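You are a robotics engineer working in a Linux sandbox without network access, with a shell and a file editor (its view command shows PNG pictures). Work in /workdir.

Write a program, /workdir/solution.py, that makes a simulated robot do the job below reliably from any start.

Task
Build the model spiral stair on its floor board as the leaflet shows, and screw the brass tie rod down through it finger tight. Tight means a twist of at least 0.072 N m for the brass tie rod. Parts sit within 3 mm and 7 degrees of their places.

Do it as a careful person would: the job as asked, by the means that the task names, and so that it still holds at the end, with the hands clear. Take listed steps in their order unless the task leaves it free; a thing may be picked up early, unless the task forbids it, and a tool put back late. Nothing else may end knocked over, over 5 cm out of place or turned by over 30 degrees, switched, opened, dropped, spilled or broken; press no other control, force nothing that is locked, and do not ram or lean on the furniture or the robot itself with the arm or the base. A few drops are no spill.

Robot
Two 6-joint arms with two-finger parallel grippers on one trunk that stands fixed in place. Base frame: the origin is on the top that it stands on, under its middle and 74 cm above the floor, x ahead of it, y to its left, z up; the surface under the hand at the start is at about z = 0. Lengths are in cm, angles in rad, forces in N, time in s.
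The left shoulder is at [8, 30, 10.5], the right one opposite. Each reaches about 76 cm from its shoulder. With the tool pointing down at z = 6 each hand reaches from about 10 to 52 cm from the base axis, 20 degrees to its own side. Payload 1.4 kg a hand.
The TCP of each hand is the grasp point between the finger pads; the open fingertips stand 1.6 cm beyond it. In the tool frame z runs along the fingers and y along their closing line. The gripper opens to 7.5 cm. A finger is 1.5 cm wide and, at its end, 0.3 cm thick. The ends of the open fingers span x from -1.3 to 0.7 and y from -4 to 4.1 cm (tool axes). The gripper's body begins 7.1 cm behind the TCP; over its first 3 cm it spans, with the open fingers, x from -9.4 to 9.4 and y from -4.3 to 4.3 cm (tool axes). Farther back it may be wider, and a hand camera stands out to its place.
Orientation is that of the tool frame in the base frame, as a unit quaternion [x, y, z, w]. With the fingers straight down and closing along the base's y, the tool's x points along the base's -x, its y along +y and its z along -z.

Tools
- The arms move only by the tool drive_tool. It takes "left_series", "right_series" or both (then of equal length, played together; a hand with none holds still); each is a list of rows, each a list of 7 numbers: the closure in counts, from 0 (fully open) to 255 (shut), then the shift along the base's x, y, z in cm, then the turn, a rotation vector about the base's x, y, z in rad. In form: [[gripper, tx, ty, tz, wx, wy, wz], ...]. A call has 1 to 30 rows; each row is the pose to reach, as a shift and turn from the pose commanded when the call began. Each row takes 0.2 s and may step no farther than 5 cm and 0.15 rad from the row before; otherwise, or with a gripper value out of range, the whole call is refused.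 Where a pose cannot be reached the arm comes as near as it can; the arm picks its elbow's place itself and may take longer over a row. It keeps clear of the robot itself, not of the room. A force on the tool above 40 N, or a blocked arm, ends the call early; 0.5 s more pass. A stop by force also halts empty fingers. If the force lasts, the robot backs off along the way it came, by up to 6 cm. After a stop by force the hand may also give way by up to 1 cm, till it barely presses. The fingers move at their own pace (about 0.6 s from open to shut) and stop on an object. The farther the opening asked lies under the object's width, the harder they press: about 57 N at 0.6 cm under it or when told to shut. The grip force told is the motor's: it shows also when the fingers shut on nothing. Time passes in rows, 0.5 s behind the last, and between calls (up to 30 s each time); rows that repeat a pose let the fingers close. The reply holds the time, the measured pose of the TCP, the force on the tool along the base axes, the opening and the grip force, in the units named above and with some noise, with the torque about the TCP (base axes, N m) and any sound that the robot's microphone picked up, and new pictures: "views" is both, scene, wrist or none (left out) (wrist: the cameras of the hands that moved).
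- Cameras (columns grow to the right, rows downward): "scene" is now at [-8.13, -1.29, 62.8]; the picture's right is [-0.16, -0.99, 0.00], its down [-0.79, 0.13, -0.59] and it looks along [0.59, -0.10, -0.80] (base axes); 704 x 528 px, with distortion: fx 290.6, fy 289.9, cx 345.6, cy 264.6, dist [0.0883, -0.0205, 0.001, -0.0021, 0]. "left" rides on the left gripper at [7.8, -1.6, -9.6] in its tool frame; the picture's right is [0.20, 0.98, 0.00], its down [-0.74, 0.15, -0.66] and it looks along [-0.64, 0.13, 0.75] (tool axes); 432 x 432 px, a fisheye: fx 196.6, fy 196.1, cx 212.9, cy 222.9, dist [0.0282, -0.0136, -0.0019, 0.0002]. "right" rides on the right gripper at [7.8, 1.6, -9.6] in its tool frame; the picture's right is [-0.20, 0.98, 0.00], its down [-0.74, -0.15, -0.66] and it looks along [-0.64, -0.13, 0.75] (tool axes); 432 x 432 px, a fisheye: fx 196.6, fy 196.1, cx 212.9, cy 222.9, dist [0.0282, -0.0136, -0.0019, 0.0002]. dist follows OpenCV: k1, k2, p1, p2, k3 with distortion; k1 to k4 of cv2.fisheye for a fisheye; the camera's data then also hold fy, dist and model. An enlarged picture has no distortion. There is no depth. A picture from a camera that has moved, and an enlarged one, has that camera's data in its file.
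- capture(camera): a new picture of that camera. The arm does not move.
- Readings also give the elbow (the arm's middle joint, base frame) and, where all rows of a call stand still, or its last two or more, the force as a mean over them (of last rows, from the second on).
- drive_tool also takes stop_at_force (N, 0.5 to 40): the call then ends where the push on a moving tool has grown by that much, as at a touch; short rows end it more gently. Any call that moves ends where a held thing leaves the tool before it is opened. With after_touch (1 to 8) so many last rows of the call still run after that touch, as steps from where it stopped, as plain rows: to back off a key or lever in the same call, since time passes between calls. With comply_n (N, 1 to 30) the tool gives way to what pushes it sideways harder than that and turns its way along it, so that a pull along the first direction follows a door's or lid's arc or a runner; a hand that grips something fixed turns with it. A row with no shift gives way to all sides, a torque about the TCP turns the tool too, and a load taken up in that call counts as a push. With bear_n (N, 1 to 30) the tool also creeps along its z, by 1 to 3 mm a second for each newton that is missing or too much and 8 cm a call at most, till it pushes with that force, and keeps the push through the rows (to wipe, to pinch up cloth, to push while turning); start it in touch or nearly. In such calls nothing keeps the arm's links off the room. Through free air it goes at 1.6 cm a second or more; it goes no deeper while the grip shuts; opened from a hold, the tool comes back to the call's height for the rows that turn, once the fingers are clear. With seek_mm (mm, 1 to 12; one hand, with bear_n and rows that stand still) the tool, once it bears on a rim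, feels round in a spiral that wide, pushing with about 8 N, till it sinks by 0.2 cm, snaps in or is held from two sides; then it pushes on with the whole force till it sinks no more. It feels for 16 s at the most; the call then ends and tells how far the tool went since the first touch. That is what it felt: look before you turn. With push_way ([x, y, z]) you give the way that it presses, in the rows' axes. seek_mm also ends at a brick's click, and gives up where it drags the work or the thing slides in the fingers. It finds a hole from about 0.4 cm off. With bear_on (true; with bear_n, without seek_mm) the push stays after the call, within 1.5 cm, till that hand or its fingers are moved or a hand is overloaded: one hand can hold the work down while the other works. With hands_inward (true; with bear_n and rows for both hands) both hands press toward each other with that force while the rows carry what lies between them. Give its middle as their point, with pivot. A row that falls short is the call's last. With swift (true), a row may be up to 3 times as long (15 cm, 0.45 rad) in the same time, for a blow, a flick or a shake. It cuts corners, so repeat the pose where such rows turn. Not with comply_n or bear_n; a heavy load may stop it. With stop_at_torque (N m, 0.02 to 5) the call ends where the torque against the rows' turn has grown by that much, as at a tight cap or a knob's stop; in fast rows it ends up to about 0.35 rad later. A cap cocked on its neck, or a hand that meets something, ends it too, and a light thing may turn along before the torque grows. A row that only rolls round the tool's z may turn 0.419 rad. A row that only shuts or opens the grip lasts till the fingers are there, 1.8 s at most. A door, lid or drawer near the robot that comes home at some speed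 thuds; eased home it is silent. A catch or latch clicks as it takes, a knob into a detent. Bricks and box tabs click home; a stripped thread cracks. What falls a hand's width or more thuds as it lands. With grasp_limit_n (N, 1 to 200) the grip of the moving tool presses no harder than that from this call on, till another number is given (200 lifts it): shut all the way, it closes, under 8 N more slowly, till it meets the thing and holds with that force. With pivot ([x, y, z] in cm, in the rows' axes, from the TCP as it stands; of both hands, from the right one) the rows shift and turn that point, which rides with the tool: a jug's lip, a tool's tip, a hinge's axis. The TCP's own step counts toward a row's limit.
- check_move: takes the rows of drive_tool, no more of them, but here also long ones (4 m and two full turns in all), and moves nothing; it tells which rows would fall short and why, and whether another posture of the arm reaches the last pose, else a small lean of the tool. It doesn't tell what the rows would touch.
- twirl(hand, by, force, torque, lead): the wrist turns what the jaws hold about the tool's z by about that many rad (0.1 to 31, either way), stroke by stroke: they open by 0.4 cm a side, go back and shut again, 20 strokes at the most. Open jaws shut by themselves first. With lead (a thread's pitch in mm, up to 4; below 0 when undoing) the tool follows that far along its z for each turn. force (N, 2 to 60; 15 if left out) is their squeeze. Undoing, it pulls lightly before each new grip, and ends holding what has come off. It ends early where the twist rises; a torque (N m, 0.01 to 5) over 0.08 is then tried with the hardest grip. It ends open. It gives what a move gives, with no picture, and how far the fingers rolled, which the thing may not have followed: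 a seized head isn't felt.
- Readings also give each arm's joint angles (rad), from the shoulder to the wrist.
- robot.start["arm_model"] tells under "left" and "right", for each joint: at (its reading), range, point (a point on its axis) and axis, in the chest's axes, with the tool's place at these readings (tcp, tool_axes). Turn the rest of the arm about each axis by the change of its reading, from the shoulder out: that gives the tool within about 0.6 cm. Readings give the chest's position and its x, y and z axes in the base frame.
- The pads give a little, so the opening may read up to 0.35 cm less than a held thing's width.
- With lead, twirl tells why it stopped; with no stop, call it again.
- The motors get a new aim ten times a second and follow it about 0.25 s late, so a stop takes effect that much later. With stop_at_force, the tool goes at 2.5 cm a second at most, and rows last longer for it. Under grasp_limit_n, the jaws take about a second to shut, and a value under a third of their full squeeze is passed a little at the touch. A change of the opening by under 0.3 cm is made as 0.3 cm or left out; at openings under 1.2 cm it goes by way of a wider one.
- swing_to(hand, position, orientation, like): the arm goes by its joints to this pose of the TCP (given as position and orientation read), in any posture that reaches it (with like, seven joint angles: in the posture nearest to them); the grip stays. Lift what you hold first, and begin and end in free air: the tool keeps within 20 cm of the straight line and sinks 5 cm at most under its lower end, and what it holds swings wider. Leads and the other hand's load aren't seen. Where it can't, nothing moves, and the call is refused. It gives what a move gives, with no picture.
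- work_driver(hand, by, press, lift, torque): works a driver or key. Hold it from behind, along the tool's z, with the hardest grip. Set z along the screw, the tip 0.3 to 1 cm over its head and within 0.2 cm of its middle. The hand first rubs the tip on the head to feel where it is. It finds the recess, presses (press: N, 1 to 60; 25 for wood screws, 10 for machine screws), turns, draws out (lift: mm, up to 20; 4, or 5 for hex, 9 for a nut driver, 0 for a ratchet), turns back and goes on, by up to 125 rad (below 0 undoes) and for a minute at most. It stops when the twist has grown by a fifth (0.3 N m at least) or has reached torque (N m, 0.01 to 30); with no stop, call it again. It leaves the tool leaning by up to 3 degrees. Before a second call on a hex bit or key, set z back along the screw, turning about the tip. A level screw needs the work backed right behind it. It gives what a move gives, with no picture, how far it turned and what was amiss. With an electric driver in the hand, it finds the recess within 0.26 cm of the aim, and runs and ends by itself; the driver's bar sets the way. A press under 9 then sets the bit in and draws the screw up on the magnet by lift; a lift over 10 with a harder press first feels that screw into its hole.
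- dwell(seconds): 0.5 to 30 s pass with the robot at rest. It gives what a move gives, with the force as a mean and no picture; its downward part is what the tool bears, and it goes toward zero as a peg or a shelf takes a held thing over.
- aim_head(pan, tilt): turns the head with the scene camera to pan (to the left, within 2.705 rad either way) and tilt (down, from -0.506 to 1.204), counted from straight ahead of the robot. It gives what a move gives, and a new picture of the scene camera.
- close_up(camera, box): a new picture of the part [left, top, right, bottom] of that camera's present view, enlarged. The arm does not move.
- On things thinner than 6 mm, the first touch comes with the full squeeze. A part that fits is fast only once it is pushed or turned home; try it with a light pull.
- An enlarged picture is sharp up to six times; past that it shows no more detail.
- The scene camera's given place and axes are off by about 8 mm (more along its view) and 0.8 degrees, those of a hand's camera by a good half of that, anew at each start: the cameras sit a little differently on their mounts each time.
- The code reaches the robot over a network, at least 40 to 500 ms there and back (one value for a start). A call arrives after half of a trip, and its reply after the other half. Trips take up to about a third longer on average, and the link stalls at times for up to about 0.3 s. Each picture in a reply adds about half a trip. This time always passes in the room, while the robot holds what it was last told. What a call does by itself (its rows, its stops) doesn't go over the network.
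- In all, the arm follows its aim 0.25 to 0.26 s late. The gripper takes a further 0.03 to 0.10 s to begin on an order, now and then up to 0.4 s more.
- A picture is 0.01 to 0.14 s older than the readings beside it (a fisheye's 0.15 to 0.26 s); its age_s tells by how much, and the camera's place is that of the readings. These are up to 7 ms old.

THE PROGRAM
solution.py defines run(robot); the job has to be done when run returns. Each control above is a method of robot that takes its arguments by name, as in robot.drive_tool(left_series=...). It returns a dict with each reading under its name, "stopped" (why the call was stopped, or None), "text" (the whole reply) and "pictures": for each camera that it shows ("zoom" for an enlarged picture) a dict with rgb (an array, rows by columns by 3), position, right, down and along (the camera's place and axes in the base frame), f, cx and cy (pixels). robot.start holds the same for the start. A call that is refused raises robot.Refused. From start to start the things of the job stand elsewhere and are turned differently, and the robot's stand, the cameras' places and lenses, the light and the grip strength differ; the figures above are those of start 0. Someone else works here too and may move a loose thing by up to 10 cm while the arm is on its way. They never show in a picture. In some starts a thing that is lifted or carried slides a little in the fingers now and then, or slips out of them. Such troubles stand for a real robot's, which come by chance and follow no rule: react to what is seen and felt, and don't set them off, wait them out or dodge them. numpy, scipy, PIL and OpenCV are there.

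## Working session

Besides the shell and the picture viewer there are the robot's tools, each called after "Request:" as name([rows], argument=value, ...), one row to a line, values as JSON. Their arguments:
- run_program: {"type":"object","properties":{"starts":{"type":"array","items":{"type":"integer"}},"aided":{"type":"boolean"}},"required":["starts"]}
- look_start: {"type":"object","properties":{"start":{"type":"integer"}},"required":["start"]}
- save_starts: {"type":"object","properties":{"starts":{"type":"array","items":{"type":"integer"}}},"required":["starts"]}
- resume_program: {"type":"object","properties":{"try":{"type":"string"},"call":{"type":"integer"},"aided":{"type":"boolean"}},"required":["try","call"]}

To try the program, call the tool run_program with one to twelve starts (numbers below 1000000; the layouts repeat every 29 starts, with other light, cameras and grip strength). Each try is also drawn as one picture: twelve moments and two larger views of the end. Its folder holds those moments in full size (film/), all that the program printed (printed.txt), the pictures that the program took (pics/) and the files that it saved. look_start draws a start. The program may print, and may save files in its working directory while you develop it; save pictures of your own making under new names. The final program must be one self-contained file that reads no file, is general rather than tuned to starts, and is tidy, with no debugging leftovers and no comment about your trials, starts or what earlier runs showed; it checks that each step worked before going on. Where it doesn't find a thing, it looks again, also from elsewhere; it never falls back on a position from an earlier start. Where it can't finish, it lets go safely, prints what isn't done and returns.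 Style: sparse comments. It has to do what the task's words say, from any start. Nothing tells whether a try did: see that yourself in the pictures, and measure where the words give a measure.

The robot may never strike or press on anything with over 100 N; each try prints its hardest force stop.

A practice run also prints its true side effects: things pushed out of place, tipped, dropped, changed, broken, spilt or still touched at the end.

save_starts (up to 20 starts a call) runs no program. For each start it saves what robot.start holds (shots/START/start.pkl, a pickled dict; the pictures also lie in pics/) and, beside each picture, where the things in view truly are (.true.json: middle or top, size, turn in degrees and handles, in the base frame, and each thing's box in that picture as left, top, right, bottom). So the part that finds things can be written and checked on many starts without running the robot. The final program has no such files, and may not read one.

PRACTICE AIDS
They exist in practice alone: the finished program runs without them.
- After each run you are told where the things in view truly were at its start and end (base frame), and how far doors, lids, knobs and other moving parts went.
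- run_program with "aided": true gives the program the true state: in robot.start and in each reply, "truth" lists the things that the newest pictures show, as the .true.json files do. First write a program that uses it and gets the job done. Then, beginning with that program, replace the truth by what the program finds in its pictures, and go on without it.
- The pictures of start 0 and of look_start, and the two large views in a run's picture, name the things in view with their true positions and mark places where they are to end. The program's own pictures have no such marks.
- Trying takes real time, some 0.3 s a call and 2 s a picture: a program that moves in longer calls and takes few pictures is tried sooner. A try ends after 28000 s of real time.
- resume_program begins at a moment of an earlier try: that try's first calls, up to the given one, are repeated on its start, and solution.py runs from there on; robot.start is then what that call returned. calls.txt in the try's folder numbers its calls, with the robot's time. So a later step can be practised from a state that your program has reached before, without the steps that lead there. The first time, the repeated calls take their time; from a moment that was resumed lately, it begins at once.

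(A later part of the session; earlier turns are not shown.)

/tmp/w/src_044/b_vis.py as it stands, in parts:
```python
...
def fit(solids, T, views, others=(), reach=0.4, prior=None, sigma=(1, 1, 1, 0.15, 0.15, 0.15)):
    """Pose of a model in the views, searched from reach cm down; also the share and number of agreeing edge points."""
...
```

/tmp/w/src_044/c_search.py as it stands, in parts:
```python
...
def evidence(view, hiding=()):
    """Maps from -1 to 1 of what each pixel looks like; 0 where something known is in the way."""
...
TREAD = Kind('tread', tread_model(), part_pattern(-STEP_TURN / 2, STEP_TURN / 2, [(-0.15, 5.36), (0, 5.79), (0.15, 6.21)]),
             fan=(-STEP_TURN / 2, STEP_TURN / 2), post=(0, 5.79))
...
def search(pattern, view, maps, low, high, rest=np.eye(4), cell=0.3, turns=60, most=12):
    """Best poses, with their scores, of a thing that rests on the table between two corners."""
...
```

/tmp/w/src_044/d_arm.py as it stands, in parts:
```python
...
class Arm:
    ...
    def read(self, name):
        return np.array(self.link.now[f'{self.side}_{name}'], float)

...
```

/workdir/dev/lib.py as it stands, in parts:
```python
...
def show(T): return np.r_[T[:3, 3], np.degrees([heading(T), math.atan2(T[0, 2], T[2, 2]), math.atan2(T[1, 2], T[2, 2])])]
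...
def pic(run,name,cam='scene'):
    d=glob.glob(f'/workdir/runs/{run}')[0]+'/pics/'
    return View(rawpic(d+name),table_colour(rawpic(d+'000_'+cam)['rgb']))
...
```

```bash
cd /workdir && cat src/b_vis.py dev/lib.py src/z_dbg.py
```

```text
# ---------------------------------------------------------------- solids

TABLE, BLACK, WOOD, EDGE, STEEL, SHINY, FLOOR, PLINTH, WALL, RED, BRASS, HAND, BLOCK, BORE, SLATE = range(15)
COLOURS = np.array([[170, 170, 170], [38, 36, 36], [160, 105, 45], [130, 78, 28], [135, 135, 138], [0, 0, 0],
                    [170, 105, 42], [70, 38, 15], [110, 105, 105], [135, 45, 50], [135, 100, 25], [42, 42, 42],
                    [165, 135, 85], [15, 15, 15], [60, 60, 64]], float)


class Solid:
    """A convex solid; paint gives a face's material from its normal."""

    def __init__(self, points, paint, outline=True):
        self.points = np.array(points, float)
        self.outline = outline
        hull = ConvexHull(self.points)
        planes, face = [], []
        for e in hull.equations:
            same = [i for i, p in enumerate(planes) if np.abs(p - e).max() < 1e-6]
            if not same:
                planes.append(e)
            face.append(same[0] if same else len(planes) - 1)
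        planes = np.array(planes)
        self.normals, self.offsets = planes[:, :3], -planes[:, 3]
        self.material = np.array([paint(n) if callable(paint) else paint for n in self.normals])
        edges = []
        for s, (tri, near) in enumerate(zip(hull.simplices, hull.neighbors)):
            for k in range(3):
                if face[s] < face[near[k]]:
                    edges.append([tri[k - 1], tri[k - 2], face[s], face[near[k]]])
        self.edges = np.array(edges)
        self.sharp = (self.normals[self.edges[:, 2]] * self.normals[self.edges[:, 3]]).sum(1) < 0.82
        self.centre = (self.points.min(0) + self.points.max(0)) / 2
        self.radius = np.linalg.norm(self.points - self.centre, axis=1).max()


def ring(r, z, n=40, turn=0.0):
    a = turn + np.arange(n) * 2 * np.pi / n
    r = r / math.sqrt(math.cos(np.pi / n)) if n > 4 else r * math.sqrt(2)
    return np.c_[r * np.cos(a), r * np.sin(a), np.full(n, z)]


def turned(profile, n=40, turn=0.0):
    return np.vstack([ring(r, z, n, turn) for r, z in profile])


def block(x, y, z):
    return np.array([[a, b, c] for a in x for b in y for c in z], float)


def tube(a, b, r, n=12):
    d = np.array(b, float) - a
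    w = d / np.linalg.norm(d)
    u = np.cross(w, [0.31, 0.95, 0.02] if abs(w[2]) > 0.8 else [0, 0, 1.0])
    u /= np.linalg.norm(u)
    return turned([(r, 0), (r, np.linalg.norm(d))], n) @ np.array([u, np.cross(w, u), w]) + a


def polar(r, angle, z):
    return np.array([r * math.cos(angle), r * math.sin(angle), z])


def cast(bodies, eye, rays):
    """First hit of unit rays: distance, material, and an id of the face."""
    n = len(rays)
    depth, material, ident = np.full(n, np.inf), np.zeros(n, int), np.full(n, -1)
    for b, (solids, T) in enumerate(bodies):
        o, v = T[:3, :3].T @ (eye - T[:3, 3]), rays @ T[:3, :3]
        c = np.array([s.centre for s in solids]) - o
        near = (c * c).sum(1) - (v @ c.T) ** 2 < np.array([s.radius for s in solids]) ** 2
        for k in np.flatnonzero(near.any(0)):
            s, i = solids[k], np.flatnonzero(near[:, k])
            slope = v[i] @ s.normals.T
            slope[np.abs(slope) < 1e-12] = 1e-12
            t = (s.offsets - s.normals @ o) / slope
            enter = np.where(slope < 0, t, -np.inf)
            face, first = enter.argmax(1), enter.max(1)
            hit = (first < np.where(slope > 0, t, np.inf).min(1)) & (first > 0) & (first < depth[i])
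            i, face = i[hit], face[hit]
            depth[i], material[i], ident[i] = first[hit], s.material[face], (b * 1000 + k) * 1000 + face
    return depth, material, ident


# ---------------------------------------------------------------- pictures

def table_colour(rgb):
    """The commonest bright and greyish colour of a picture."""
    c = np.asarray(rgb, float)[::3, ::3, :3].reshape(-1, 3)
    c = c[(np.ptp(c, axis=1) < 0.25 * c.max(1)) & (c.max(1) > 70)]
    return np.median(c[c.sum(1) >= np.percentile(c.sum(1), 40)], axis=0)


class View:
    """A picture, balanced to the table's colour, with its camera."""

    def __init__(self, picture, white):
        p = picture
        self.rgb = (np.asarray(p['rgb'])[:, :, :3] * (COLOURS[TABLE] / white)).astype(np.float32)
        self.h, self.w = self.rgb.shape[:2]
        self.T = pose(ortho(np.array([p['right'], p['down'], p['along']], float).T), p['position'])
        self.f, self.c = np.array([p['f'], p.get('fy') or p['f']]), np.array([p['cx'], p['cy']])
        self.fisheye = p.get('model') == 'fisheye'
        self.k = np.array(p['dist'], float) if p.get('dist') is not None else np.zeros(5)

    @property
    def eye(self):
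        return self.T[:3, 3]

    def moved(self, T):
        view = copy.copy(self)
        view.T = T @ self.T
        return view

    def project(self, X):
        c = (np.asarray(X, float) - self.eye) @ self.T[:3, :3]
        k = self.k
        if self.fisheye:
            r = np.hypot(c[..., 0], c[..., 1]) + 1e-9
            a = np.arctan2(r, c[..., 2])
            s = np.minimum(a * a, 2.5)
            m = c[..., :2] * (a * (1 + s * (k[0] + s * (k[1] + s * (k[2] + s * k[3])))) / r)[..., None]
        else:
            m = c[..., :2] / np.maximum(c[..., 2:], 1e-3)
            x, y = m[..., 0], m[..., 1]
            s = np.minimum(x * x + y * y, 3.0)
            m = m * (1 + s * (k[0] + s * (k[1] + s * k[4])))[..., None] + np.stack(
                [2 * k[2] * x * y + k[3] * (s + 2 * x * x), k[2] * (s + 2 * y * y) + 2 * k[3] * x * y], -1)
        return m * self.f + self.c

    def rays(self, uv):
        m = ((np.asarray(uv, float) - self.c) / self.f).reshape(-1, 1, 2)
        if self.fisheye:
            m = cv2.fisheye.undistortPoints(m, np.eye(3), self.k)
        elif self.k.any():
            m = cv2.undistortPoints(m, np.eye(3), self.k)
        return unit(np.c_[m.reshape(-1, 2), np.ones(len(m))]) @ self.T[:3, :3].T

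    def inside(self, uv, margin=2.0):
        ok = (uv >= margin).all(-1) & (uv[..., 0] < self.w - 1 - margin) & (uv[..., 1] < self.h - 1 - margin)
        if self.fisheye:
            ok &= np.linalg.norm(uv - self.c, axis=-1) < 0.505 * self.w - margin
        return ok

    def sample(self, uv, image=None):
        uv = np.asarray(uv, np.float32)
        flat = uv.reshape(-1, 2)
        pad = np.zeros((-len(flat) % 512, 2), np.float32)
        image = self.rgb if image is None else image
        out = cv2.remap(image, np.vstack([flat, pad]).reshape(-1, 512, 2), None, cv2.INTER_LINEAR,
                        borderMode=cv2.BORDER_REPLICATE)
        return out.reshape(-1, *image.shape[2:])[:len(flat)].reshape(*uv.shape[:-1], *image.shape[2:])


# ---------------------------------------------------------------- fitting a model's edges to pictures

def contour(solids, T, view, others, spacing):
    """Points on the model's edges that should show, with the colour step expected across each."""
    eye = T[:3, :3].T @ (view.eye - T[:3, 3])
    ends, info = [], []
    for k, s in enumerate(solids):
        if s.outline:
            front = s.normals @ eye > s.offsets
            a, b = front[s.edges[:, 2]], front[s.edges[:, 3]]
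            e = np.flatnonzero((a != b) | (a & b & s.sharp))
            ends.append(s.points[s.edges[e, :2]])
            info.append(np.c_[np.full(len(e), k), s.edges[e], (a & b)[e]])
    ends, info = np.vstack(ends), np.vstack(info)
    world = ends @ T[:3, :3].T + T[:3, 3]
    span = np.linalg.norm(unit(world[:, 0] - view.eye) - unit(world[:, 1] - view.eye), axis=1) * view.f[0]
    count = np.diff(np.floor(np.r_[0, np.cumsum(span)] / spacing)).astype(int)
    e = np.repeat(np.arange(len(ends)), count)
    share = ((np.arange(len(e)) - np.repeat(np.cumsum(count) - count, count) + 0.5) / count[e])[:, None]
    X = world[e, 0] * (1 - share) + world[e, 1] * share
    keep = view.inside(view.project(X))
    e, share, X = e[keep], share[keep], X[keep]
    if len(e) == 0:
        return None
    along = unit(world[e, 1] - world[e, 0])
    ray, far = unit(X - view.eye), np.linalg.norm(X - view.eye, axis=1)
    side = unit(np.cross(along, ray) + 1e-12)
    uv = view.project(X)
    tangent = unit(view.project(X + 0.01 * along) - uv + 1e-12)
    normal = np.c_[-tangent[:, 1], tangent[:, 0]]
    gain = ((view.project(X + 0.01 * side) - uv) * normal).sum(1) * 100
    normal *= np.where(gain < 0, -1, 1)[:, None]
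    crease = info[e, 5] == 1
    off = side * np.where(crease, 2.5 / (np.abs(gain) + 1e-6), np.minimum(1.5 / (np.abs(gain) + 1e-6), 0.12))[:, None]
    depth, material, ident = (a.reshape(3, -1) for a in cast(
        [(solids, T)] + list(others), view.eye, np.vstack([ray, unit(X - off - view.eye), unit(X + off - view.eye)])))
    faces = np.sort(info[e, :1] * 1000 + info[e, 3:5], axis=1)
    step = COLOURS[material[2]] - COLOURS[material[1]]
    step[(material[1:] == SHINY).any(0)] = np.nan
    own = (ident[1:] >= 0) & (ident[1:] < 1000000)
    keep = (depth[0] > far - 0.04) & ~(np.linalg.norm(step, axis=1) < 48) & own.any(0)
    keep &= (own | (depth[1:] > far - 0.15)).all(0)
    keep &= ~crease | (np.sort(ident[1:].T, axis=1) == faces).all(1)
    if not keep.any():
        return None
    return dict(local=((X - T[:3, 3]) @ T[:3, :3])[keep], normal=normal[keep], step=step[keep],
                solid=info[e, 0][keep], ends=info[e, 1:3][keep], share=share[keep], material=material[1:, keep].T)


def find_edges(view, uv, normal, step, reach):
    """Offsets along the normals to the best matching colour steps, and their strengths."""
    stride = max(1.0, reach / 14)
    n = int(np.ceil(reach / stride)) + 2
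    s = np.arange(-n, n + 1) * stride
    tangent = np.c_[normal[:, 1], -normal[:, 0]]
    line = uv[:, None] + s[:, None] * normal[:, None]
    image = view.rgb if stride < 1.5 else cv2.GaussianBlur(view.rgb, (0, 0), 0.45 * stride)
    profile = sum(view.sample(line + t * stride * tangent[:, None], image) for t in (-1.2, 0, 1.2)) / 3
    grad = profile[:, 2:] - profile[:, :-2]
    size = np.linalg.norm(grad, axis=2) + 1e-6
    score = np.where(np.isnan(step[:, :1]), 0.6 * size, (grad * unit(step)[:, None]).sum(2))
    score = np.where(view.inside(line[:, 1:-1], 1), np.maximum(score, 0) ** 2 / size, 0)
    mid = score[:, 1:-1]
    peak = (mid >= score[:, :-2]) & (mid > score[:, 2:])
    i = (np.minimum(mid, 60) ** 0.7 * mid ** 0.3 * peak * np.exp(-0.7 * (s[2:-2] / reach) ** 2)).argmax(1) + 1
    rows = np.arange(len(uv))
    a, b, c = score[rows, i - 1], score[rows, i], score[rows, i + 1]
    offset = s[i + 1] + stride * np.clip(0.5 * (a - c) / np.minimum(a - 2 * b + c, -1e-6), -0.5, 0.5)
    return offset, np.where(peak[rows, i - 1], b, 0)


def fit(solids, T, views, others=(), reach=0.4, prior=None, sigma=(1, 1, 1, 0.15, 0.15, 0.15)):
    """Pose of a model in the views, searched from reach cm down; also the share and number of agreeing edge points."""
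    prior = T if prior is None else prior
    stiff = np.diag(1 / np.square(sigma))
    middle = apply(T, np.mean([s.centre for s in solids], axis=0))
    density = [view.f[0] / max(np.linalg.norm(middle - view.eye), 8.0) for view in views]
    finest = 2.2 / max(density)
    for span in np.geomspace(max(reach, finest), finest, 2 + max(0, int(math.log(reach / finest) / 0.6))):
        found = []
        for view, per_cm in zip(views, density):
            c = contour(solids, T, view, others, np.clip(per_cm / 10, 2, 5))
            if c:
                pixels = np.clip(span * per_cm, 2.2, 36)
                uv = view.project(apply(T, c['local']))
                offset, strength = find_edges(view, uv, c['normal'], c['step'], pixels)
                sure = ~np.isnan(c['step'][:, 0])
                weight = np.clip((strength - 5) / 20, 0, 1) * np.where(sure, 1, 0.5 * (span < 0.1))
                lit = view.sample(uv + np.array([-3, 3])[:, None, None] * c['normal']).sum(2).max(0) > 200
                found.append((view, c['local'], c['normal'], uv + offset[:, None] * c['normal'], weight, sure, lit,
                              np.geomspace(pixels * 0.7, max(0.6, pixels * 0.15), 5), max(1.2, 0.025 * per_cm)))
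        if sum(f[5].sum() for f in found) < 8:
            return T, 0.0, 0
        for k in range(5):
            H, g = stiff.copy(), stiff @ between(T, prior)
            agree = against = 0
            for view, local, normal, target, weight, sure, lit, scales, close in found:
                lever = local @ T[:3, :3].T
                uv = view.project(lever + T[:3, 3] + np.vstack([np.zeros(3), np.eye(3) * 1e-3])[:, None])
                G = ((uv[1:] - uv[0]) * normal).sum(2).T * 1e3
                J = np.c_[G, np.cross(lever, G)]
                r = ((target - uv[0]) * normal).sum(1)
                w = weight / (1 + (r / scales[k]) ** 2) ** 2 / (4 * scales[k] ** 2)
                H += (J.T * w) @ J
                g += J.T @ (w * r)
                met = (np.abs(r) < close) & (weight > 0.1)
                agree += int((sure & met).sum())
                against += (sure & ~met) @ np.where(lit, 1, 0.3)
            T = nudge(T, np.linalg.solve(H, g))
    return T, agree / (agree + against), agree
import glob,os
for f in ['a_geom.py','b_vis.py','c_models.py','c_search.py','d_arm.py']+sorted(os.path.basename(x) for x in glob.glob('/workdir/src/[ef]_*.py'))+['z_dbg.py']: exec(compile(open('/workdir/src/'+f).read(),f,'exec'))
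def unpack(d):
    v=View.__new__(View); v.__dict__.update(d); v.rgb=cv2.imdecode(d['rgb'],1).astype(np.float32); return v
def load(run):
    log,data=pickle.load(open(glob.glob(f'/workdir/runs/{run}*/data.pkl')[0],'rb'))
    return log,[(t,n,[unpack(v) for v in vs],i) for t,n,vs,i in data]
def show(T): return np.r_[T[:3, 3], np.degrees([heading(T), math.atan2(T[0, 2], T[2, 2]), math.atan2(T[1, 2], T[2, 2])])]
U=np.array([10,10,10,57.3,57.3,57.3])
os.makedirs('/tmp/w',exist_ok=True); os.chdir('/tmp/w')
import json
from PIL import Image
def rawpic(path):
    p=json.load(open(path+'.json')); p=p.get('camera',p) if isinstance(p.get('camera'),dict) else p
    p['rgb']=np.array(Image.open(path+'.png').convert('RGB')); return p
def pic(run,name,cam='scene'):
    d=glob.glob(f'/workdir/runs/{run}')[0]+'/pics/'
    return View(rawpic(d+name),table_colour(rawpic(d+'000_'+cam)['rgb']))
def truth(s): return json.load(open(f'/workdir/shots/{s}/pics/000_scene.true.json'))['things']
import sys; DBG.out=sys.stdout
import pickle, time, os
np.set_printoptions(precision=2, suppress=True, linewidth=220)
class Dbg:
    def __init__(self):
        self.log = []; self.n = 0; self.k = 0; self.t = 0; self.level = 2; self.data = []; self.truth = None; self.quiet = False; self.out = None; self.setbacks = []; self.patience = 99
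    def call(self, name, args, reply):
        self.n += 1; self.t = reply.get('t', self.t)
        if reply.get('truth'): self.truth = reply['truth']
        self.log.append((name, args, {k: v for k, v in reply.items() if k not in ('pictures', 'truth')}))
        if reply.get('stopped'): self.say('STOPPED', reply['stopped'])
        txt = reply.get('text', '')
        for line in txt.split('\n'):
            if any(w in line.lower() for w in ('sound', 'heard', 'thud', 'click', 'crack', 'short', 'slip', 'slid')) and name != 'check_move': self.say('TEXT', line[:200])
    def say(self, *a, level=1):
        if level <= self.level:
            if self.out is None: self.out = open('log.txt', 'w', buffering=1)
            print(f'[{self.n} {self.t:.0f}s]', *[round(float(x), 3) if isinstance(x, (float, np.floating)) else x for x in a], file=self.out)
    def draw(self, tag, views, bodies, hidden=()):
        if self.quiet: return
        ims = []
        for view in views:
            k = 1.5 if view.w < 500 else 1
            im = cv2.resize(np.clip(np.ascontiguousarray(view.rgb[:, :, ::-1]) * 1.15, 0, 255).astype(np.uint8), None, fx=k, fy=k, interpolation=cv2.INTER_CUBIC)
            for i, (S, T) in enumerate(bodies):
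                c = contour(S, T, view, [b for j, b in enumerate(bodies) if j != i] + list(hidden), 5.0)
                if not c: continue
                uv = view.project(apply(T, c['local']))
                off, st = find_edges(view, uv, c['normal'], c['step'], 3)
                for u, o, s in zip(uv, off, st):
                    cv2.circle(im, tuple(np.round(((u + 0.5) * k - 0.5) * 16).astype(int)), 16, (0, 255, 0) if abs(o) < 1.3 and s > 7 else (255, 0, 255), -1, cv2.LINE_AA, 4)
            ims.append(im)
        H = max(i.shape[0] for i in ims)
        cv2.imwrite(f'd{self.n:04d}_{tag}.jpg', np.hstack([np.pad(i, ((0, H - i.shape[0]), (0, 0), (0, 0))) for i in ims]), [cv2.IMWRITE_JPEG_QUALITY, 88])
    def keep(self, tag, views, **info):
        vs = []
        for v in views:
            v = copy.copy(v); v.rgb = cv2.imencode('.png', np.clip(v.rgb, 0, 255).round().astype(np.uint8))[1]; vs.append(v.__dict__)
        self.data.append((tag, self.n, vs, info))
    def anchor(self, arm, q, true):
        import sys
        self.data.append(('anchor', self.n, [], dict(side=arm.side, q=q, true=true, by=sys._getframe(2).f_code.co_name, miss=between(arm.links(q)[0], true))))
    def true(self, name):
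        return [v for t in self.truth or [] if t['name'] == name for v in (*np.round(t.get('centre'), 2).tolist(), t.get('yaw'))]
    def where(self):
        import traceback, sys
        return ' < '.join(f'{f.name}:{f.lineno}' for f in traceback.extract_tb(sys.exc_info()[2])[::-1])
    def check(self, b):
        if not b.world.held: save_state(b, f'{self.n:04d}')
    def setback(self, b, trouble):
        self.setbacks.append(trouble[:50]); save_state(b, f'{self.n:04d}')
        if len(self.setbacks) >= self.patience: raise KeyboardInterrupt
    def save(self):
        pickle.dump((self.log, self.data), open('data.pkl', 'wb'))
DBG = Dbg()
def show(T): return np.r_[T[:3, 3], np.degrees([heading(T), math.atan2(T[0, 2], T[2, 2]), math.atan2(T[1, 2], T[2, 2])])]
U = np.array([10, 10, 10, 57.3, 57.3, 57.3])
class Resumed:
    def __init__(self, robot, start):
        self.r = robot
        first = pickle.load(open(f'/workdir/shots/{start}/start.pkl', 'rb'))
        self.start = {**first, **robot.start, 'pictures': first['pictures']}
    def __getattr__(self, name): return getattr(self.r, name)
def save_state(b, tag):
    w = b.world
    th = lambda t: t and (t.kind.name, t.T)
    arms = [{k: ({**v.__dict__, 'rgb': None} if k == 'camera' and v else v) for k, v in a.__dict__.items() if k not in ('link', 'chain')} for a in b.arms]
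    pickle.dump(dict(arms=arms, things={k: th(getattr(w, k)) for k in ('board', 'rod', 'stand', 'leaflet')}, parts=[th(p) for p in w.parts], held=w.held and (w.held.arm.side, th(w.held.thing), w.held.L), whole=w.whole and {**w.whole.__dict__, 'rgb': None}, rest={k: getattr(w, k) for k in ('stack', 'back', 'unseen', 'scene_fix')}), open(f'state_{tag}.pkl', 'wb'))
    DBG.say('STATE', tag, level=2)
def load_state(b, path):
    d = pickle.load(open(path, 'rb')); w = b.world
    kinds = {k.name: k for k in (TREAD, LANDING, BOARD, ROD, STAND, LEAFLET)}
    for a, s in zip(b.arms, d['arms']):
        a.__dict__.update(s); v = View.__new__(View); v.__dict__.update(s['camera']); a.camera = v
    for k, t in d['things'].items(): setattr(w, k, t and Thing(kinds[t[0]], t[1]))
    w.parts = [Thing(kinds[t[0]], t[1]) for t in d['parts']]
    w.__dict__.update(d['rest'])
    if d.get('held'):
        side, t, L = d['held']; w.held = Hold(b.arms[side == 'right'], Thing(kinds[t[0]], t[1]), L)
    if d.get('whole'):
        w.whole = View.__new__(View); w.whole.__dict__.update(d['whole'])
def guarded(robot, action, b=None):
    t0 = time.time()
    b = b or Builder(robot)
    try:
        action(b)
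    except BaseException as e:
        import traceback
        DBG.say(traceback.format_exc()); print('ERR', repr(e))
    finally:
        DBG.save()
        print('real', round(time.time() - t0), 'cpu', round(time.process_time()), 'stack', len(b.world.stack), 'tight', b.world.tight, DBG.setbacks)
```

View /workdir/runs/044_start123/pics/022_zoom.png

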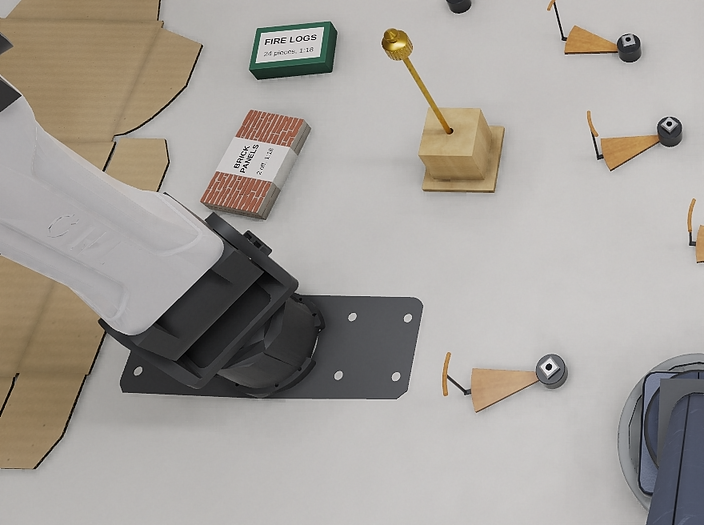

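```bash
cd /workdir && ls runs | tail -30 && ls runs/044_start123/pics | head -60 && ls shots && ls dev && nproc
```

```text
037_start26
037_start27
037_start28
039_start26
040_start27
041_start100
041_start101
041_start102
041_start103
041_start104
041_start105
041_start106
041_start107
041_start108
041_start109
041_start23
041_start26
043_start105
044_start116
044_start117
044_start118
044_start119
044_start120
044_start121
044_start122
044_start123
044_start124
044_start125
044_start126
044_start127
000_left.json
000_left.png
000_right.json
000_right.png
000_scene.json
000_scene.png
001_left.json
001_left.png
004_left.json
004_left.png
005_zoom.json
005_zoom.png
008_right.json
008_right.png
011_right.json
011_right.png
012_zoom.json
012_zoom.png
015_scene.json
015_scene.png
016_scene.json
016_scene.png
017_zoom.json
017_zoom.png
018_zoom.json
018_zoom.png
019_zoom.json
019_zoom.png
020_zoom.json
020_zoom.png
021_zoom.json
021_zoom.png
022_zoom.json
022_zoom.png
023_zoom.json
023_zoom.png
024_zoom.json
024_zoom.png
025_zoom.json
025_zoom.png
030_right.json
030_right.png
033_right.json
033_right.png
038_right.json
038_right.png
042_right.json
042_right.png
049_left.json
049_left.png
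050_zoom.json
050_zoom.png
053_left.json
053_left.png
060_right.json
060_right.png
066_left.json
066_left.png
073_right.json
073_right.png
0
1
10
102
105
11
12
13
14
15
16
17
18
19
2
20
21
22
23
24
25
26
27
28
3
4
5
6
7
8
9
F1.pkl
P1.pkl
P2.pkl
an1.py
an10.py
an11.py
an12.py
an13.py
an14.py
an15.py
an16.py
an17.py
an18.py
an19.py
an2.py
an20.py
an21.py
an22.py
an23.py
an24.py
an25.py
an26.py
an27.py
an28.py
an29.py
an3.py
an30.py
an31.py
an32.py
an33.py
an34.py
an35.py
an36.py
an37.py
an38.py
an39.py
an4.py
an40.py
an41.py
an42.py
an5.py
an50.py
an51.py
an52.py
an53.py
an54.py
an55.py
an56.py
an6.py
an7.py
an8.py
an9.py
ba.py
base0.py
base1.py
cal2.py
calib.py
dbg.py
ed.py
exp1.py
exp2.py
exp3.py
final.py
head.py
kin.py
lib.py
mod0.py
mod1.py
mont.py
stalls.py
t.py
undef.py
vis.py
2
```

```bash
cd /workdir && cat > dev/an60.py <<'E'
exec(open('/workdir/dev/lib.py').read())
v=pic('044_start123','022_zoom')
r,g,b=np.moveaxis(cv2.GaussianBlur(v.rgb,(0,0),0.6),2,0); total=r+g+b
orange=2*np.minimum(1.3*(r-g),g-b)/(total+40)
for name,(x,y) in dict(plate=(500,385),plate2=(620,148),plate3=(590,42),table=(560,300),hub=(560,378),hub2=(672,140),hub3=(630,55)).items():
    print(name,v.rgb[y,x],total[y,x],orange[y,x])
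m=evidence(v)
out=np.hstack([np.clip((m['wood']+1)*127,0,255),np.clip((m['dark']+1)*127,0,255)]).astype(np.uint8)
cv2.imwrite('ev.png',out)
for s,T in search(TREAD.pattern,v,m,(-1,-10),(28,40),most=7):
    T2,share,agree=fit(TREAD.solids,T,[v],[],0.5,sigma=(1,1,0.5,0.03,0.03,0.2))
    print(round(s,2),show(T),round(share,2),agree)
E
python3 dev/an60.py; grep -n "detect" runs/044_start123/log.txt | head -40
```

```text
plate [176.61 148.99 119.77] 446.35815 0.12026965
plate2 [176.61 134.66  83.07] 390.14313 0.23961261
plate3 [166.22 122.25  65.68] 360.5729 0.28030792
table [189.83 191.01 191.25] 572.6749 -0.0035209071
hub [36.83 38.2  42.5 ] 187.40112 -0.036281552
hub2 [56.67 57.3  56.99] 172.25589 -0.0036531186
hub3 [51.   51.57 53.12] 153.33603 -0.011021059
0.91 [ 22.9   2.5   0.  108.    0.    0. ] 0.98 222
0.41 [ 4.4 10.1  0.  96.   0.   0. ] 0.97 241
0.34 [ 4.55 38.9   0.   81.    0.    0.  ] 0.12 24
0.3 [ 21.2   9.5   0.  -78.    0.    0. ] 0.19 46
0.3 [ 6.5  39.05  0.   87.    0.    0.  ] 0.14 25
0.28 [  24.5    9.5    0.  -138.     0.     0. ] 0.23 52
0.27 [ 18.2   8.3   0.  -30.    0.    0. ] 0.21 50
5:[15 20s]    detect floor board 1.0 [ 30.27 -12.12   0.61  -0.95  -0.02   0.09] 0.987 1280
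9:[17 20s]    detect rod in its stand 0.869 [ 20.95  18.78   0.01 178.37  -1.19   0.43] 0.713 268
11:[23 20s]    detect tread 0.951 [ 20.   -36.07  -0.02 -61.17   0.3   -0.29] 0.994 172
12:[23 20s]    detect tread 0.935 [ 26.15 -30.46   0.1   98.49   0.14   0.1 ] 0.978 182
13:[23 20s]    detect landing 0.618 [ 26.09 -30.42  -0.02  91.98  -0.02   0.43] 0.313 80
14:[23 20s]    detect landing 0.568 [  20.07  -36.12   -0.09 -106.41   -0.68   -0.81] 0.346 80
15:[23 20s]    detect tread 0.98 [ 22.97   2.47  -0.16 109.16  -0.06   0.16] 0.98 239
16:[23 20s]    detect tread 0.899 [  15.99  -20.75    0.02 -160.12    0.07    0.1 ] 0.984 245
17:[23 20s]    detect tread 0.676 [13.4  -5.23 -0.19 85.04 -0.29  0.11] 0.959 231
18:[23 20s]    detect tread 0.479 [  9.92 -12.62   0.08 171.47   0.05  -0.12] 0.967 237
19:[23 20s]    detect landing 0.602 [ 23.01   2.48  -0.22 109.1   -0.17   0.01] 0.495 163
20:[23 20s]    detect landing 0.581 [ 15.82 -20.55  -0.18 175.23  -0.07   0.69] 0.323 101
21:[23 20s]    detect tread 0.602 [ 22.96   2.47  -0.15 109.2    0.05   0.06] 0.983 227
22:[23 20s]    detect landing 0.516 [22.94  2.48 -0.07 87.89 -0.31  0.18] 0.343 115
23:[23 20s]    detect tread 0.931 [ 26.18 -30.5    0.01  98.42   0.17   0.07] 0.992 234
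24:[23 20s]    detect tread 0.843 [ 46.8  -27.17  -0.09 170.26  -0.07  -0.06] 0.857 178
25:[23 20s]    detect landing 0.976 [ 46.8  -27.17  -0.1  170.28  -0.05  -0.01] 0.983 351
26:[23 20s]    detect landing 0.629 [ 26.19 -30.52  -0.02  53.43   0.58   0.34] 0.374 122
27:[23 20s]    detect landing 0.468 [ 42.04 -31.08  -0.02  45.3   -0.2   -0.79] 0.272 77
28:[23 20s]    detect tread 0.854 [ 46.86 -27.21  -0.14 170.29  -0.07  -0.08] 0.867 218
29:[23 20s]    detect tread 0.66 [ 52.59  -6.11   0.09 148.53  -0.07  -0.43] 0.371 93
30:[23 20s]    detect tread 0.571 [  53.28   -2.85   -0.01 -156.22    0.82   -0.47] 0.427 109
31:[23 20s]    detect tread 0.415 [50.13 -6.45 -0.1  94.   -0.1  -0.44] 0.2 50
32:[23 20s]    detect landing 0.973 [ 46.82 -27.19  -0.11 170.26  -0.02  -0.08] 0.984 443
33:[23 20s]    detect landing 0.66 [ 54.18  -2.91  -0.01 164.59   0.09  -0.83] 0.323 144
34:[23 20s]    detect landing 0.619 [ 52.23  -6.3   -0.   105.7    0.69  -0.7 ] 0.25 109
35:[23 20s]    detect landing 0.457 [ 40.9  -25.55   0.01 -68.36  -0.22   0.24] 0.219 102
36:[23 20s]    detect landing 0.423 [49.79 -6.4   0.06 64.72  0.06  0.07] 0.171 67
37:[23 20s]    detect landing 0.409 [47.03 -4.21  0.17 -9.9   0.69 -0.08] 0.316 150
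38:[23 20s]    detect tread 0.966 [30.97  6.07 -0.2  76.63  0.12  0.12] 0.979 291
39:[23 20s]    detect tread 0.964 [ 36.04  21.42  -0.13 -26.08   0.35   0.09] 0.984 272
40:[23 20s]    detect landing 0.601 [ 36.34  21.56  -0.52 -30.67  -0.53   0.24] 0.328 160
41:[23 20s]    detect landing 0.561 [30.73  5.83 -0.01 30.17 -0.04 -0.05] 0.297 147
45:[26 32s]    detect floor board 0.967 [ 31.15 -12.38  -0.4   -0.12   0.53   1.38] 0.907 520
46:[26 32s]    detect floor board 0.416 [ 31.66 -12.06  -0.72   5.21   1.11  -1.37] 0.408 223
47:[26 32s]    detect floor board 0.55 [ 31.15 -12.38  -0.4   -0.12   0.53   1.39] 0.907 520
50:[29 37s]    detect tread 0.886 [30.07  7.    0.12 75.7   0.16 -0.03] 0.958 113
51:[29 37s]    detect tread 0.707 [  50.94    2.36    0.01 -125.82   -0.01    0.05] 0.273 31
52:[29 37s]    detect tread 0.507 [49.76 -1.87  0.01 93.63 -0.05  0.18] 0.245 30
53:[29 37s]    detect tread 0.495 [  50.71    0.79    0.05 -142.99   -0.17    0.1 ] 0.304 43
```

```bash
cd /workdir && cat runs/044_start11[6-9]/printed.txt; cat src/f_3stack.py
```

```text
None
real 2649 cpu 123 stack 10 tight True []
None
real 2916 cpu 123 stack 10 tight True []
None
real 2461 cpu 106 stack 10 tight True []
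None
real 2545 cpu 114 stack 10 tight True ['stopped in row 6 (right hand): the held thing left']
# ---------------------------------------------------------------- stacking

HOPELESS = 30.0


def approach(level):
    """A part's last poses over its seat, kept off the rail of the tread below."""
    return [pose(None, [0, 1.5, max(3.0, 9.5 - seat(level)[2, 3])]), pose(None, [0, 0.5, 1.9]), np.eye(4)]


class Stacker(Mover):
    def lifting(self, grasps, T, things, leeway=0):
        """The effort of lifting a part from T, for each arm and grasp."""
        return np.array([lift_effort(arm, self.world.room(arm, things), T, grasps, leeway) for arm in self.arms])

    def seating(self, level):
        world, grasps = self.world, GRASPS[kind_at(level)]
        stages = [world.board.T @ seat(level) @ T for T in approach(level)[::-1]]
        costs = []
        for arm in self.arms:
            room = world.room(arm, world.fixed(level))
            local = apply(inv(stages[0]), room.balls[:, :3])
            room.balls = room.balls[(local[:, 2] + room.balls[:, 3] > 0) & (np.linalg.norm(local, axis=1) > 2)]
            costs.append(np.where(by_rail(grasps.poses), np.inf, grasps.cost + effort(arm, room, stages, grasps.poses)))
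        return np.array(costs)

    def choose(self):
        """The next move as arm, part, grasp and the place on the table to take it to (None: to its seat)."""
        world = self.world
        level, parts = len(world.stack), [p for p in world.parts if not p.fallen]
        levels = range(level, TREADS + 1)
        seats = {k: self.seating(k) for k in levels}
        for part in world.parts:
            urgent = all(p.kind is not kind_at(level) for p in parts)
            move = part.fallen and self.righting(part, seats[level if part.kind is TREAD else TREADS], 1 if urgent else 0.5)
            if move:
                return move
        now = [self.lifting(GRASPS[p.kind].poses, p.T, world.things(p)) + 3 * p.failures for p in parts]
        later = [{k: self.lifting(GRASPS[p.kind].poses, p.T, world.fixed(k)) for k in (3, 6, 9) if k > level} for p in parts]
        cost = np.full((len(parts), len(levels)), 1e4)
        for (i, p), k in itertools.product(enumerate(parts), levels):
            if p.kind is kind_at(k):
                lift = now[i] if k == level else later[i][3 * math.ceil(k / 3)]
                cost[i, k - level] = min((lift + seats[k]).min(), HOPELESS * (1 + np.isinf(lift).all() * (1 + (k == level))))
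        cost[:, 0] -= 200
        order = {level + k: i for i, k in zip(*linear_sum_assignment(cost))}
        DBG.say('plan', [(int(k), int(i), round(float(cost[i, k - level] + 200 * (k == level)), 1)) for k, i in sorted(order.items())])  #D
        for k, i in order.items():
            if cost[i, k - level] == 2 * HOPELESS:
                move = self.restage(parts[i], GRASPS[parts[i].kind], now[i], seats[k])
                if move:
                    return move
        i = order.get(level)
        if i is None or parts[i].kind is not kind_at(level):
            raise Halted(f'no {kind_at(level).name} is to be seen')
        total = now[i] + seats[level]
        if total.min() < HOPELESS:
            a, g = np.unravel_index(total.argmin(), total.shape)
            return self.arms[a], parts[i], GRASPS[parts[i].kind].poses[g], None
        move = self.restage(parts[i], GRASPS[parts[i].kind], now[i], seats[level])
        if move is None:
            for arm in self.arms:
                arm.barred, arm.caution = [], arm.caution * 0.5
            raise Halted(f'the {parts[i].kind.name} is out of reach')
        return move

    def righting(self, part, seating, leeway):
        """A move that puts a fallen part back on its feet, or None."""
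        grasps = fallen_grasps(part.kind, part.T)
        if len(grasps.cost) == 0:
            return None
        lift = self.lifting(grasps.poses, part.T, self.world.things(part), leeway)
        best = np.argsort((lift + grasps.cost).min(0))[:100]
        DBG.say('fallen', part.T[:3, 2], part.T[:3, 3], len(grasps.cost), np.isfinite(lift).sum(1), (lift + grasps.cost).min())  #D
        return self.restage(part, Grasps(*(a[best] for a in grasps)), lift[:, best], seating)

    def bare_places(self, foot, others, own=None):
        """Random poses on the table at which these points find it bare, or taken only by the thing that is to go there."""
        world = self.world
        for arm in self.arms:
            self.park(arm)
        view, hiding = world.scene(), world.arm_bodies()
        bare = (np.ptp(view.rgb, axis=2) < 28) & (view.rgb.mean(2) > 110)
        taken = np.vstack([t.balls for t in others])[:, :2]
        for x, y, turn in self.rng.uniform([10, world.area[0, 1] + 8, -np.pi], [world.back - 4, world.area[1, 1] - 8, np.pi], (3000, 3)):
            T = pose(rz(turn), [x, y, 0])
            points = apply(T, foot)
            free = view.sample(view.project(points), bare * 1.0) > 0.9
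            if own:
                free |= cdist(points[:, :2], own.balls[:, :2]).min(1) < 1.5
            if free.all() and cdist(points[:, :2], taken).min() > 2 and world.shown(view, hiding, T[None, :3, 3])[0] == 1:
                yield T

    def restage(self, part, grasps, lift, seating):
        """A move to a bare place on the table from which the part can be seated, or None."""
        world, kind = self.world, part.kind
        if np.isinf(lift).all():
            return None
        others = [t for t in world.parts if t is not part] + world.fixed(TREADS)
        foot, best = kind.balls[kind.balls[:, 2] < 1, :3], (np.inf, None)
        for tried, T in enumerate(self.bare_places(np.vstack([ring(2.5, 0, 8), 1.3 * foot, foot]), others, part)):
            there = self.lifting(GRASPS[kind].poses, T, others)
            first = lift + grasps.cost + (self.lifting(grasps.puts, T, others) if part.fallen else there)
            cost = 0.5 * first.min() + min((there + seating).min(), 2 * HOPELESS + 0.2 * np.linalg.norm(T[:2, 3] - [26, 0]))
            if cost < best[0]:
                a, g = np.unravel_index(first.argmin(), first.shape)
                best = cost, (self.arms[a], part, grasps.poses[g], T)
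            if tried > (150 if best[0] < HOPELESS else 500):
                break
        DBG.say('restage', kind.name, show(part.T), best[0], best[1] and show(best[1][3]))  #D
        return best[1]

    def pick(self, arm, part, grasp, spot):
        """Lifts a part, unless it is no longer as it was planned for."""
        world, kind, planned, height = self.world, part.kind, part.T, hover(grasp)
        self.acquaint(arm)
        self.move(arm, raised(part.T, height) @ grasp, part.T @ grasp)
        if part not in world.glance(arm, part.T[:2, 3], target=part) and not (world.upset and world.sight_fallen(arm, part)):
            world.parts.remove(part)
            arm.barred.append(arm.joints)
            raise Halted(f'a {kind.name} is gone')
        if part.kind is not kind or np.linalg.norm(between(planned, part.T) * [1, 1, 1, 8, 8, 8]) > 2 - part.fallen:
            return
        if np.isinf(lift_effort(arm, world.room(arm, world.things(part)), part.T, grasp[None], part.fallen)[0]):
            return
        arm.check(arm.solve(part.T[None] @ grasp), 0.7)
        arm.line(raised(part.T, 2.5) @ grasp)
        L = inv(arm.tool) @ part.T
        views = [arm.look(), arm.look(apply(L, HUB_BOX), 1.6)]
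        others = [arm.body()] + [(t.kind.solids, inv(arm.tool) @ t.T) for t in world.things(part) if t.distance(part) < 22]
        L, share = self.track(kind, L, views, others, 0.6)
        DBG.say('near', between(arm.tool @ L, part.T) * U, share)  #D
        DBG.draw('near', views, [(kind.solids, L)], others)  #D
        shift, turn = np.linalg.norm(between(arm.tool @ L, part.T).reshape(2, 3), axis=1)
        if share < 0.65 or shift > 1.2 or turn > 0.07 + 0.1 * part.fallen:
            part.failures += 1
            arm.barred.append(arm.solve(part.T @ grasp))
            arm.line(raised(arm.tool, height - 2.5))
            return
        arm.anchor(L, part.T)
        arm.line(raised(part.T, 0.2) @ grasp, 0.7)
        if np.abs(arm.settle(part.T @ grasp, near=(0.1, 0.1, 0.08), angle=0.03) * [1, 1, 1.5, 4, 4, 4]).max() > 0.35:
            arm.barred.append(arm.solve(part.T @ grasp))
            arm.line(raised(arm.tool, height))
            return
        L = inv(arm.tool) @ part.T
        arm.grip(0)
        DBG.say('gripped', arm.gap, arm.read('gripper_force'), between(grasp, inv(L)) * U)  #D
        if abs(arm.gap - (0.2 if by_rail(grasp) else 1.95)) > 0.45:
            part.failures += 1
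            raise Halted('the grasp missed')
        world.parts.remove(part)
        L[1, 3] = inv(grasp)[1, 3]
        world.held = Hold(arm, part, L, spot)
        arm.line(raised(arm.tool, height))
        self.in_hand()

    def track(self, kind, L, views, others, reach):
        """Fits a part near a pose in the tool's frame; if that fits badly, from poses slid along the fingers, too."""
        best = L, 0.0
        for attempt in range(14):
            T = L
            if attempt:
                turn = rot([0, self.rng.normal() * 0.012 * attempt, 0])
                T = pose(turn, self.rng.normal(size=3) * [1, 0.2, 1] * 0.035 * attempt) @ L
            if attempt or reach > 0.3:
                T = fit(kind.solids, T, views[:1], others, max(reach, 0.6))[0]
            T, share, _ = fit(kind.solids, T, views, others, 0.2)
            if share > best[1] + 0.06:
                best = T, share
            if best[1] > 0.78 - 0.015 * attempt:
                break
        return best

    def in_hand(self):
        hold = self.world.held
        arm, kind, L = hold.arm, hold.kind, hold.L
        views = [arm.look(), arm.look(apply(L, HUB_BOX), 1.4)]
        T, share = self.track(kind, L, views, [arm.body()], 0.4)
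        DBG.say('in hand', between(L, T) * U, share, arm.gap)  #D
        DBG.draw('held', views, [(kind.solids, T)], [arm.body()])  #D
        DBG.keep('held', views, L=T, gap=arm.gap)  #D
        if share < 0.55 or hold.lost:
            raise Halted(f'the {kind.name} is not in the fingers as it should be')
        hold.L = T
        return T

    def local_seat(self, B, views, others):
        """The next seat, from the topmost part rather than from the board as a whole."""
        world, level = self.world, len(self.world.stack)
        if level == 0:
            foot = fit(BOARD.solids[-4:], B, views, others + [(BOARD.solids[:-4], B)], 0.15, sigma=[0.05] * 3 + [1e-4] * 3)[0]
            return foot @ seat(0)
        below = [(BOARD.solids, B)] + [(TREAD.solids, B @ T) for T in world.stack[:-1]]
        top = inv(B) @ fit(TREAD.solids, B @ world.stack[-1], views, others + below, 0.15, sigma=(0.1, 0.1, 0.1, 0.003, 0.003, 0.05))[0]
        twist = heading(inv(seat(level - 1)) @ world.stack[-1]) + np.clip(heading(inv(world.stack[-1]) @ top), -0.015, 0.015)
        DBG.say('   top', show(inv(seat(level - 1)) @ top) * [10, 10, 10, 1, 1, 1])  #D
        return B @ pose(None, top[:3, 3] - seat(level - 1)[:3, 3]) @ seat(level) @ pose(rz(twist - np.clip(twist, -0.02, 0.02)))

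    def sight(self, arm, kind, L, reach=0.25):
        """The held part and its seat, both in the tool's frame."""
        world, level = self.world, len(self.world.stack)
        stair = world.stair_model()
        B = inv(arm.tool) @ world.board.T
        below = apply(B @ seat(level), block([-1.2, 1.2], [-1.2, 1.2], [-1.3, 0]))
        views = [arm.look(), arm.look(np.vstack([apply(L, HUB_BOX), below]))]
        L, held = self.track(kind, L, views, [arm.body(), (stair, B)], 0.25)
        others = [arm.body(), (kind.solids, L)]
        B, share = self.fit_stair(arm, views, others, reach)
        S = self.local_seat(B, views, others)
        DBG.say('sight: part in seat', show(inv(S) @ L) * [10, 10, 10, 1, 1, 1], held, share, 'innov', between(arm.tool @ B, world.board.T) * U, 'F', arm.read('contact_force'))  #D
        DBG.draw('sight', views, [(kind.solids, L), (stair, B)], [arm.body()])  #D
        DBG.keep('sight', views, L=L, B=B, gap=arm.gap, stack=list(world.stack))  #D
        if min(held, share) < 0.5:
            raise Halted(f'the {kind.name} or its seat is not to be seen')
        arm.anchor(B, world.board.T)
        if world.held:
            world.held.L = L
        return L, S

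    def poise(self, L, target, aside):
        """Brings the held part to where lowering it leads onto the spigot, or that far aside of it."""
        arm, kind = self.world.held.arm, self.world.held.kind
        for _ in range(5):
            poised = nudge(raised(target, SPIGOT - 0.05), np.r_[aside, 0, 0, 0] - 0.35 * arm.dip(L)[1])
            if np.linalg.norm(between(arm.tool @ L, poised)[:3]) > 0.6:
                arm.line(raised(poised, 0.1) @ inv(L), 1.2)
            arm.settle(poised, L, (0.05, 0.05, 0.13))
            L, S = self.sight(arm, kind, L)
            target = arm.tool @ S
            miss = between(target, arm.tool @ L)
            miss += arm.dip(L)[1] * (miss[2] - SPIGOT + 0.05) - np.r_[aside, 0, 0, 0]
            if np.linalg.norm(miss[:2]) < 0.08 and np.abs(miss[3:]).max() < 0.035:
                break
        return L, target, np.linalg.norm(miss[:2]) < 0.2 and np.abs(miss[3:]).max() < 0.06

    def descend(self, L, target):
        """Lowers the held part while it stays on its line, pressing harder where friction holds it up."""
        arm = self.world.held.arm
        miss, press = between(target, arm.tool @ L), 0.0
        for _ in range(6):
            arm.lower(L, min(miss[2], 0.6) + press)
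            before, miss = miss, between(target, arm.tool @ L)
            if miss[2] < 0.1 or np.linalg.norm(miss[:2]) > 0.3:
                break
            if before[2] - miss[2] < 0.04:
                if press > 0.9 or miss[2] > SPIGOT - 0.09:
                    break
                press += 0.5
        if press:
            arm.send([arm.joints])

    def mate(self, L, target):
        """Works the held part down onto the spigot."""
        arm, kind = self.world.held.arm, self.world.held.kind
        # The camera judges depth less well than width, so further tries go along its line of sight.
        along = unit(arm.tool[:3, :3] @ (L[:3, 3] - arm.camera.eye) * [1, 1, 0])
        for shift in (0, -0.07, 0.07, 0, -0.14, 0.14):
            L, target, ready = self.poise(L, target, shift * along)
            if not ready:
                continue
            self.descend(L, target)
            L, S = self.sight(arm, kind, L)
            target, height = arm.tool @ S, (inv(S) @ L)[2, 3]
            if height < 0.22:
                return L
            arm.lower(L, height - SPIGOT - 0.3)
        raise Halted(f'the {kind.name} will not go onto its seat')

    def release(self, arm, kind, L):
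        """Lets go of a part on its seat; gives its pose and the seat's, and whether it sits."""
        arm.grip(OPEN)
        self.world.held = None
        for _ in range(2):
            L, S = self.sight(arm, kind, L)
            miss = between(np.eye(4), inv(S) @ L)
            if miss[2] < 0.2 and np.linalg.norm(miss[:3]) < 0.45 and np.abs(miss[3:5]).max() < 0.05 and abs(miss[5]) < 0.1:
                return L, S, True
            self.link.call('dwell', seconds=1.5)
        return L, S, False

    def place(self):
        world, level, hold = self.world, len(self.world.stack), self.world.held
        arm, kind, L = hold.arm, hold.kind, hold.L
        over, beside, _ = approach(level)
        self.move(arm, world.board.T @ seat(level) @ over @ inv(L))
        L, S = self.sight(arm, kind, L, 1.0)
        target = arm.tool @ S
        arm.line(target @ beside @ inv(L), 1.2)
        for _ in range(3):
            L, S, sits = self.release(arm, kind, self.mate(L, target))
            if sits:
                break
            target = arm.tool @ S
            arm.grip(0)
            if not 1.5 < arm.gap < 2.4:
                raise Halted(f'the {kind.name} does not sit')
            world.held = hold
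            arm.lower(L, -SPIGOT - 0.2)
            L, S = self.sight(arm, kind, L)
        else:
            raise Halted(f'the {kind.name} does not sit')
        twist = wrap(heading(inv(seat(level)) @ inv(world.board.T) @ arm.tool @ L))
        world.stack.append(seat(level) @ pose(rz(twist)))
        DBG.say('SEATED', level, np.degrees(twist))  #D
        self.back_off(arm, 1.0)

    def set_down(self):
        """Stands the held part on its spot or, if that keeps failing, puts it back as it was."""
        world, hold = self.world, self.world.held
        arm, part, height = hold.arm, hold.thing, hover(inv(hold.L))
        T = part.T
        if hold.spot is not None and hold.failures < 2:
            T = hold.spot @ setting(part.kind, inv(hold.L))[0] if part.fallen else hold.spot
        DBG.say('set down', T[:3, 2], T[:3, 3], hold.failures)  #D
        self.move(arm, raised(T, height) @ inv(hold.L), T @ inv(hold.L))
        with contextlib.suppress(Halted):
            self.in_hand()
        arm.line(raised(T, 1.0) @ inv(hold.L))
        arm.line(raised(T, -0.2) @ inv(hold.L), 0.4)
        arm.grip(OPEN)
        world.held = None
        part.T = upright(T)
        world.parts.append(part)
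        arm.line(raised(arm.tool, height))
        if part not in world.glance(arm, T[:2, 3], target=part):
            raise Halted(f'the {part.kind.name} does not stand where it was put')

    def step(self):
        arm, part, grasp, spot = self.choose()
        DBG.say('CHOSE', arm.side, part.kind.name, show(part.T), 'grasp yaw', np.degrees(math.atan2(-grasp[1, 0], -grasp[0, 0])), 'tilt', math.acos(-grasp[2, 2]), grasp[:3, 3], spot is not None and show(spot))  #D
        self.pick(arm, part, grasp, spot)
```

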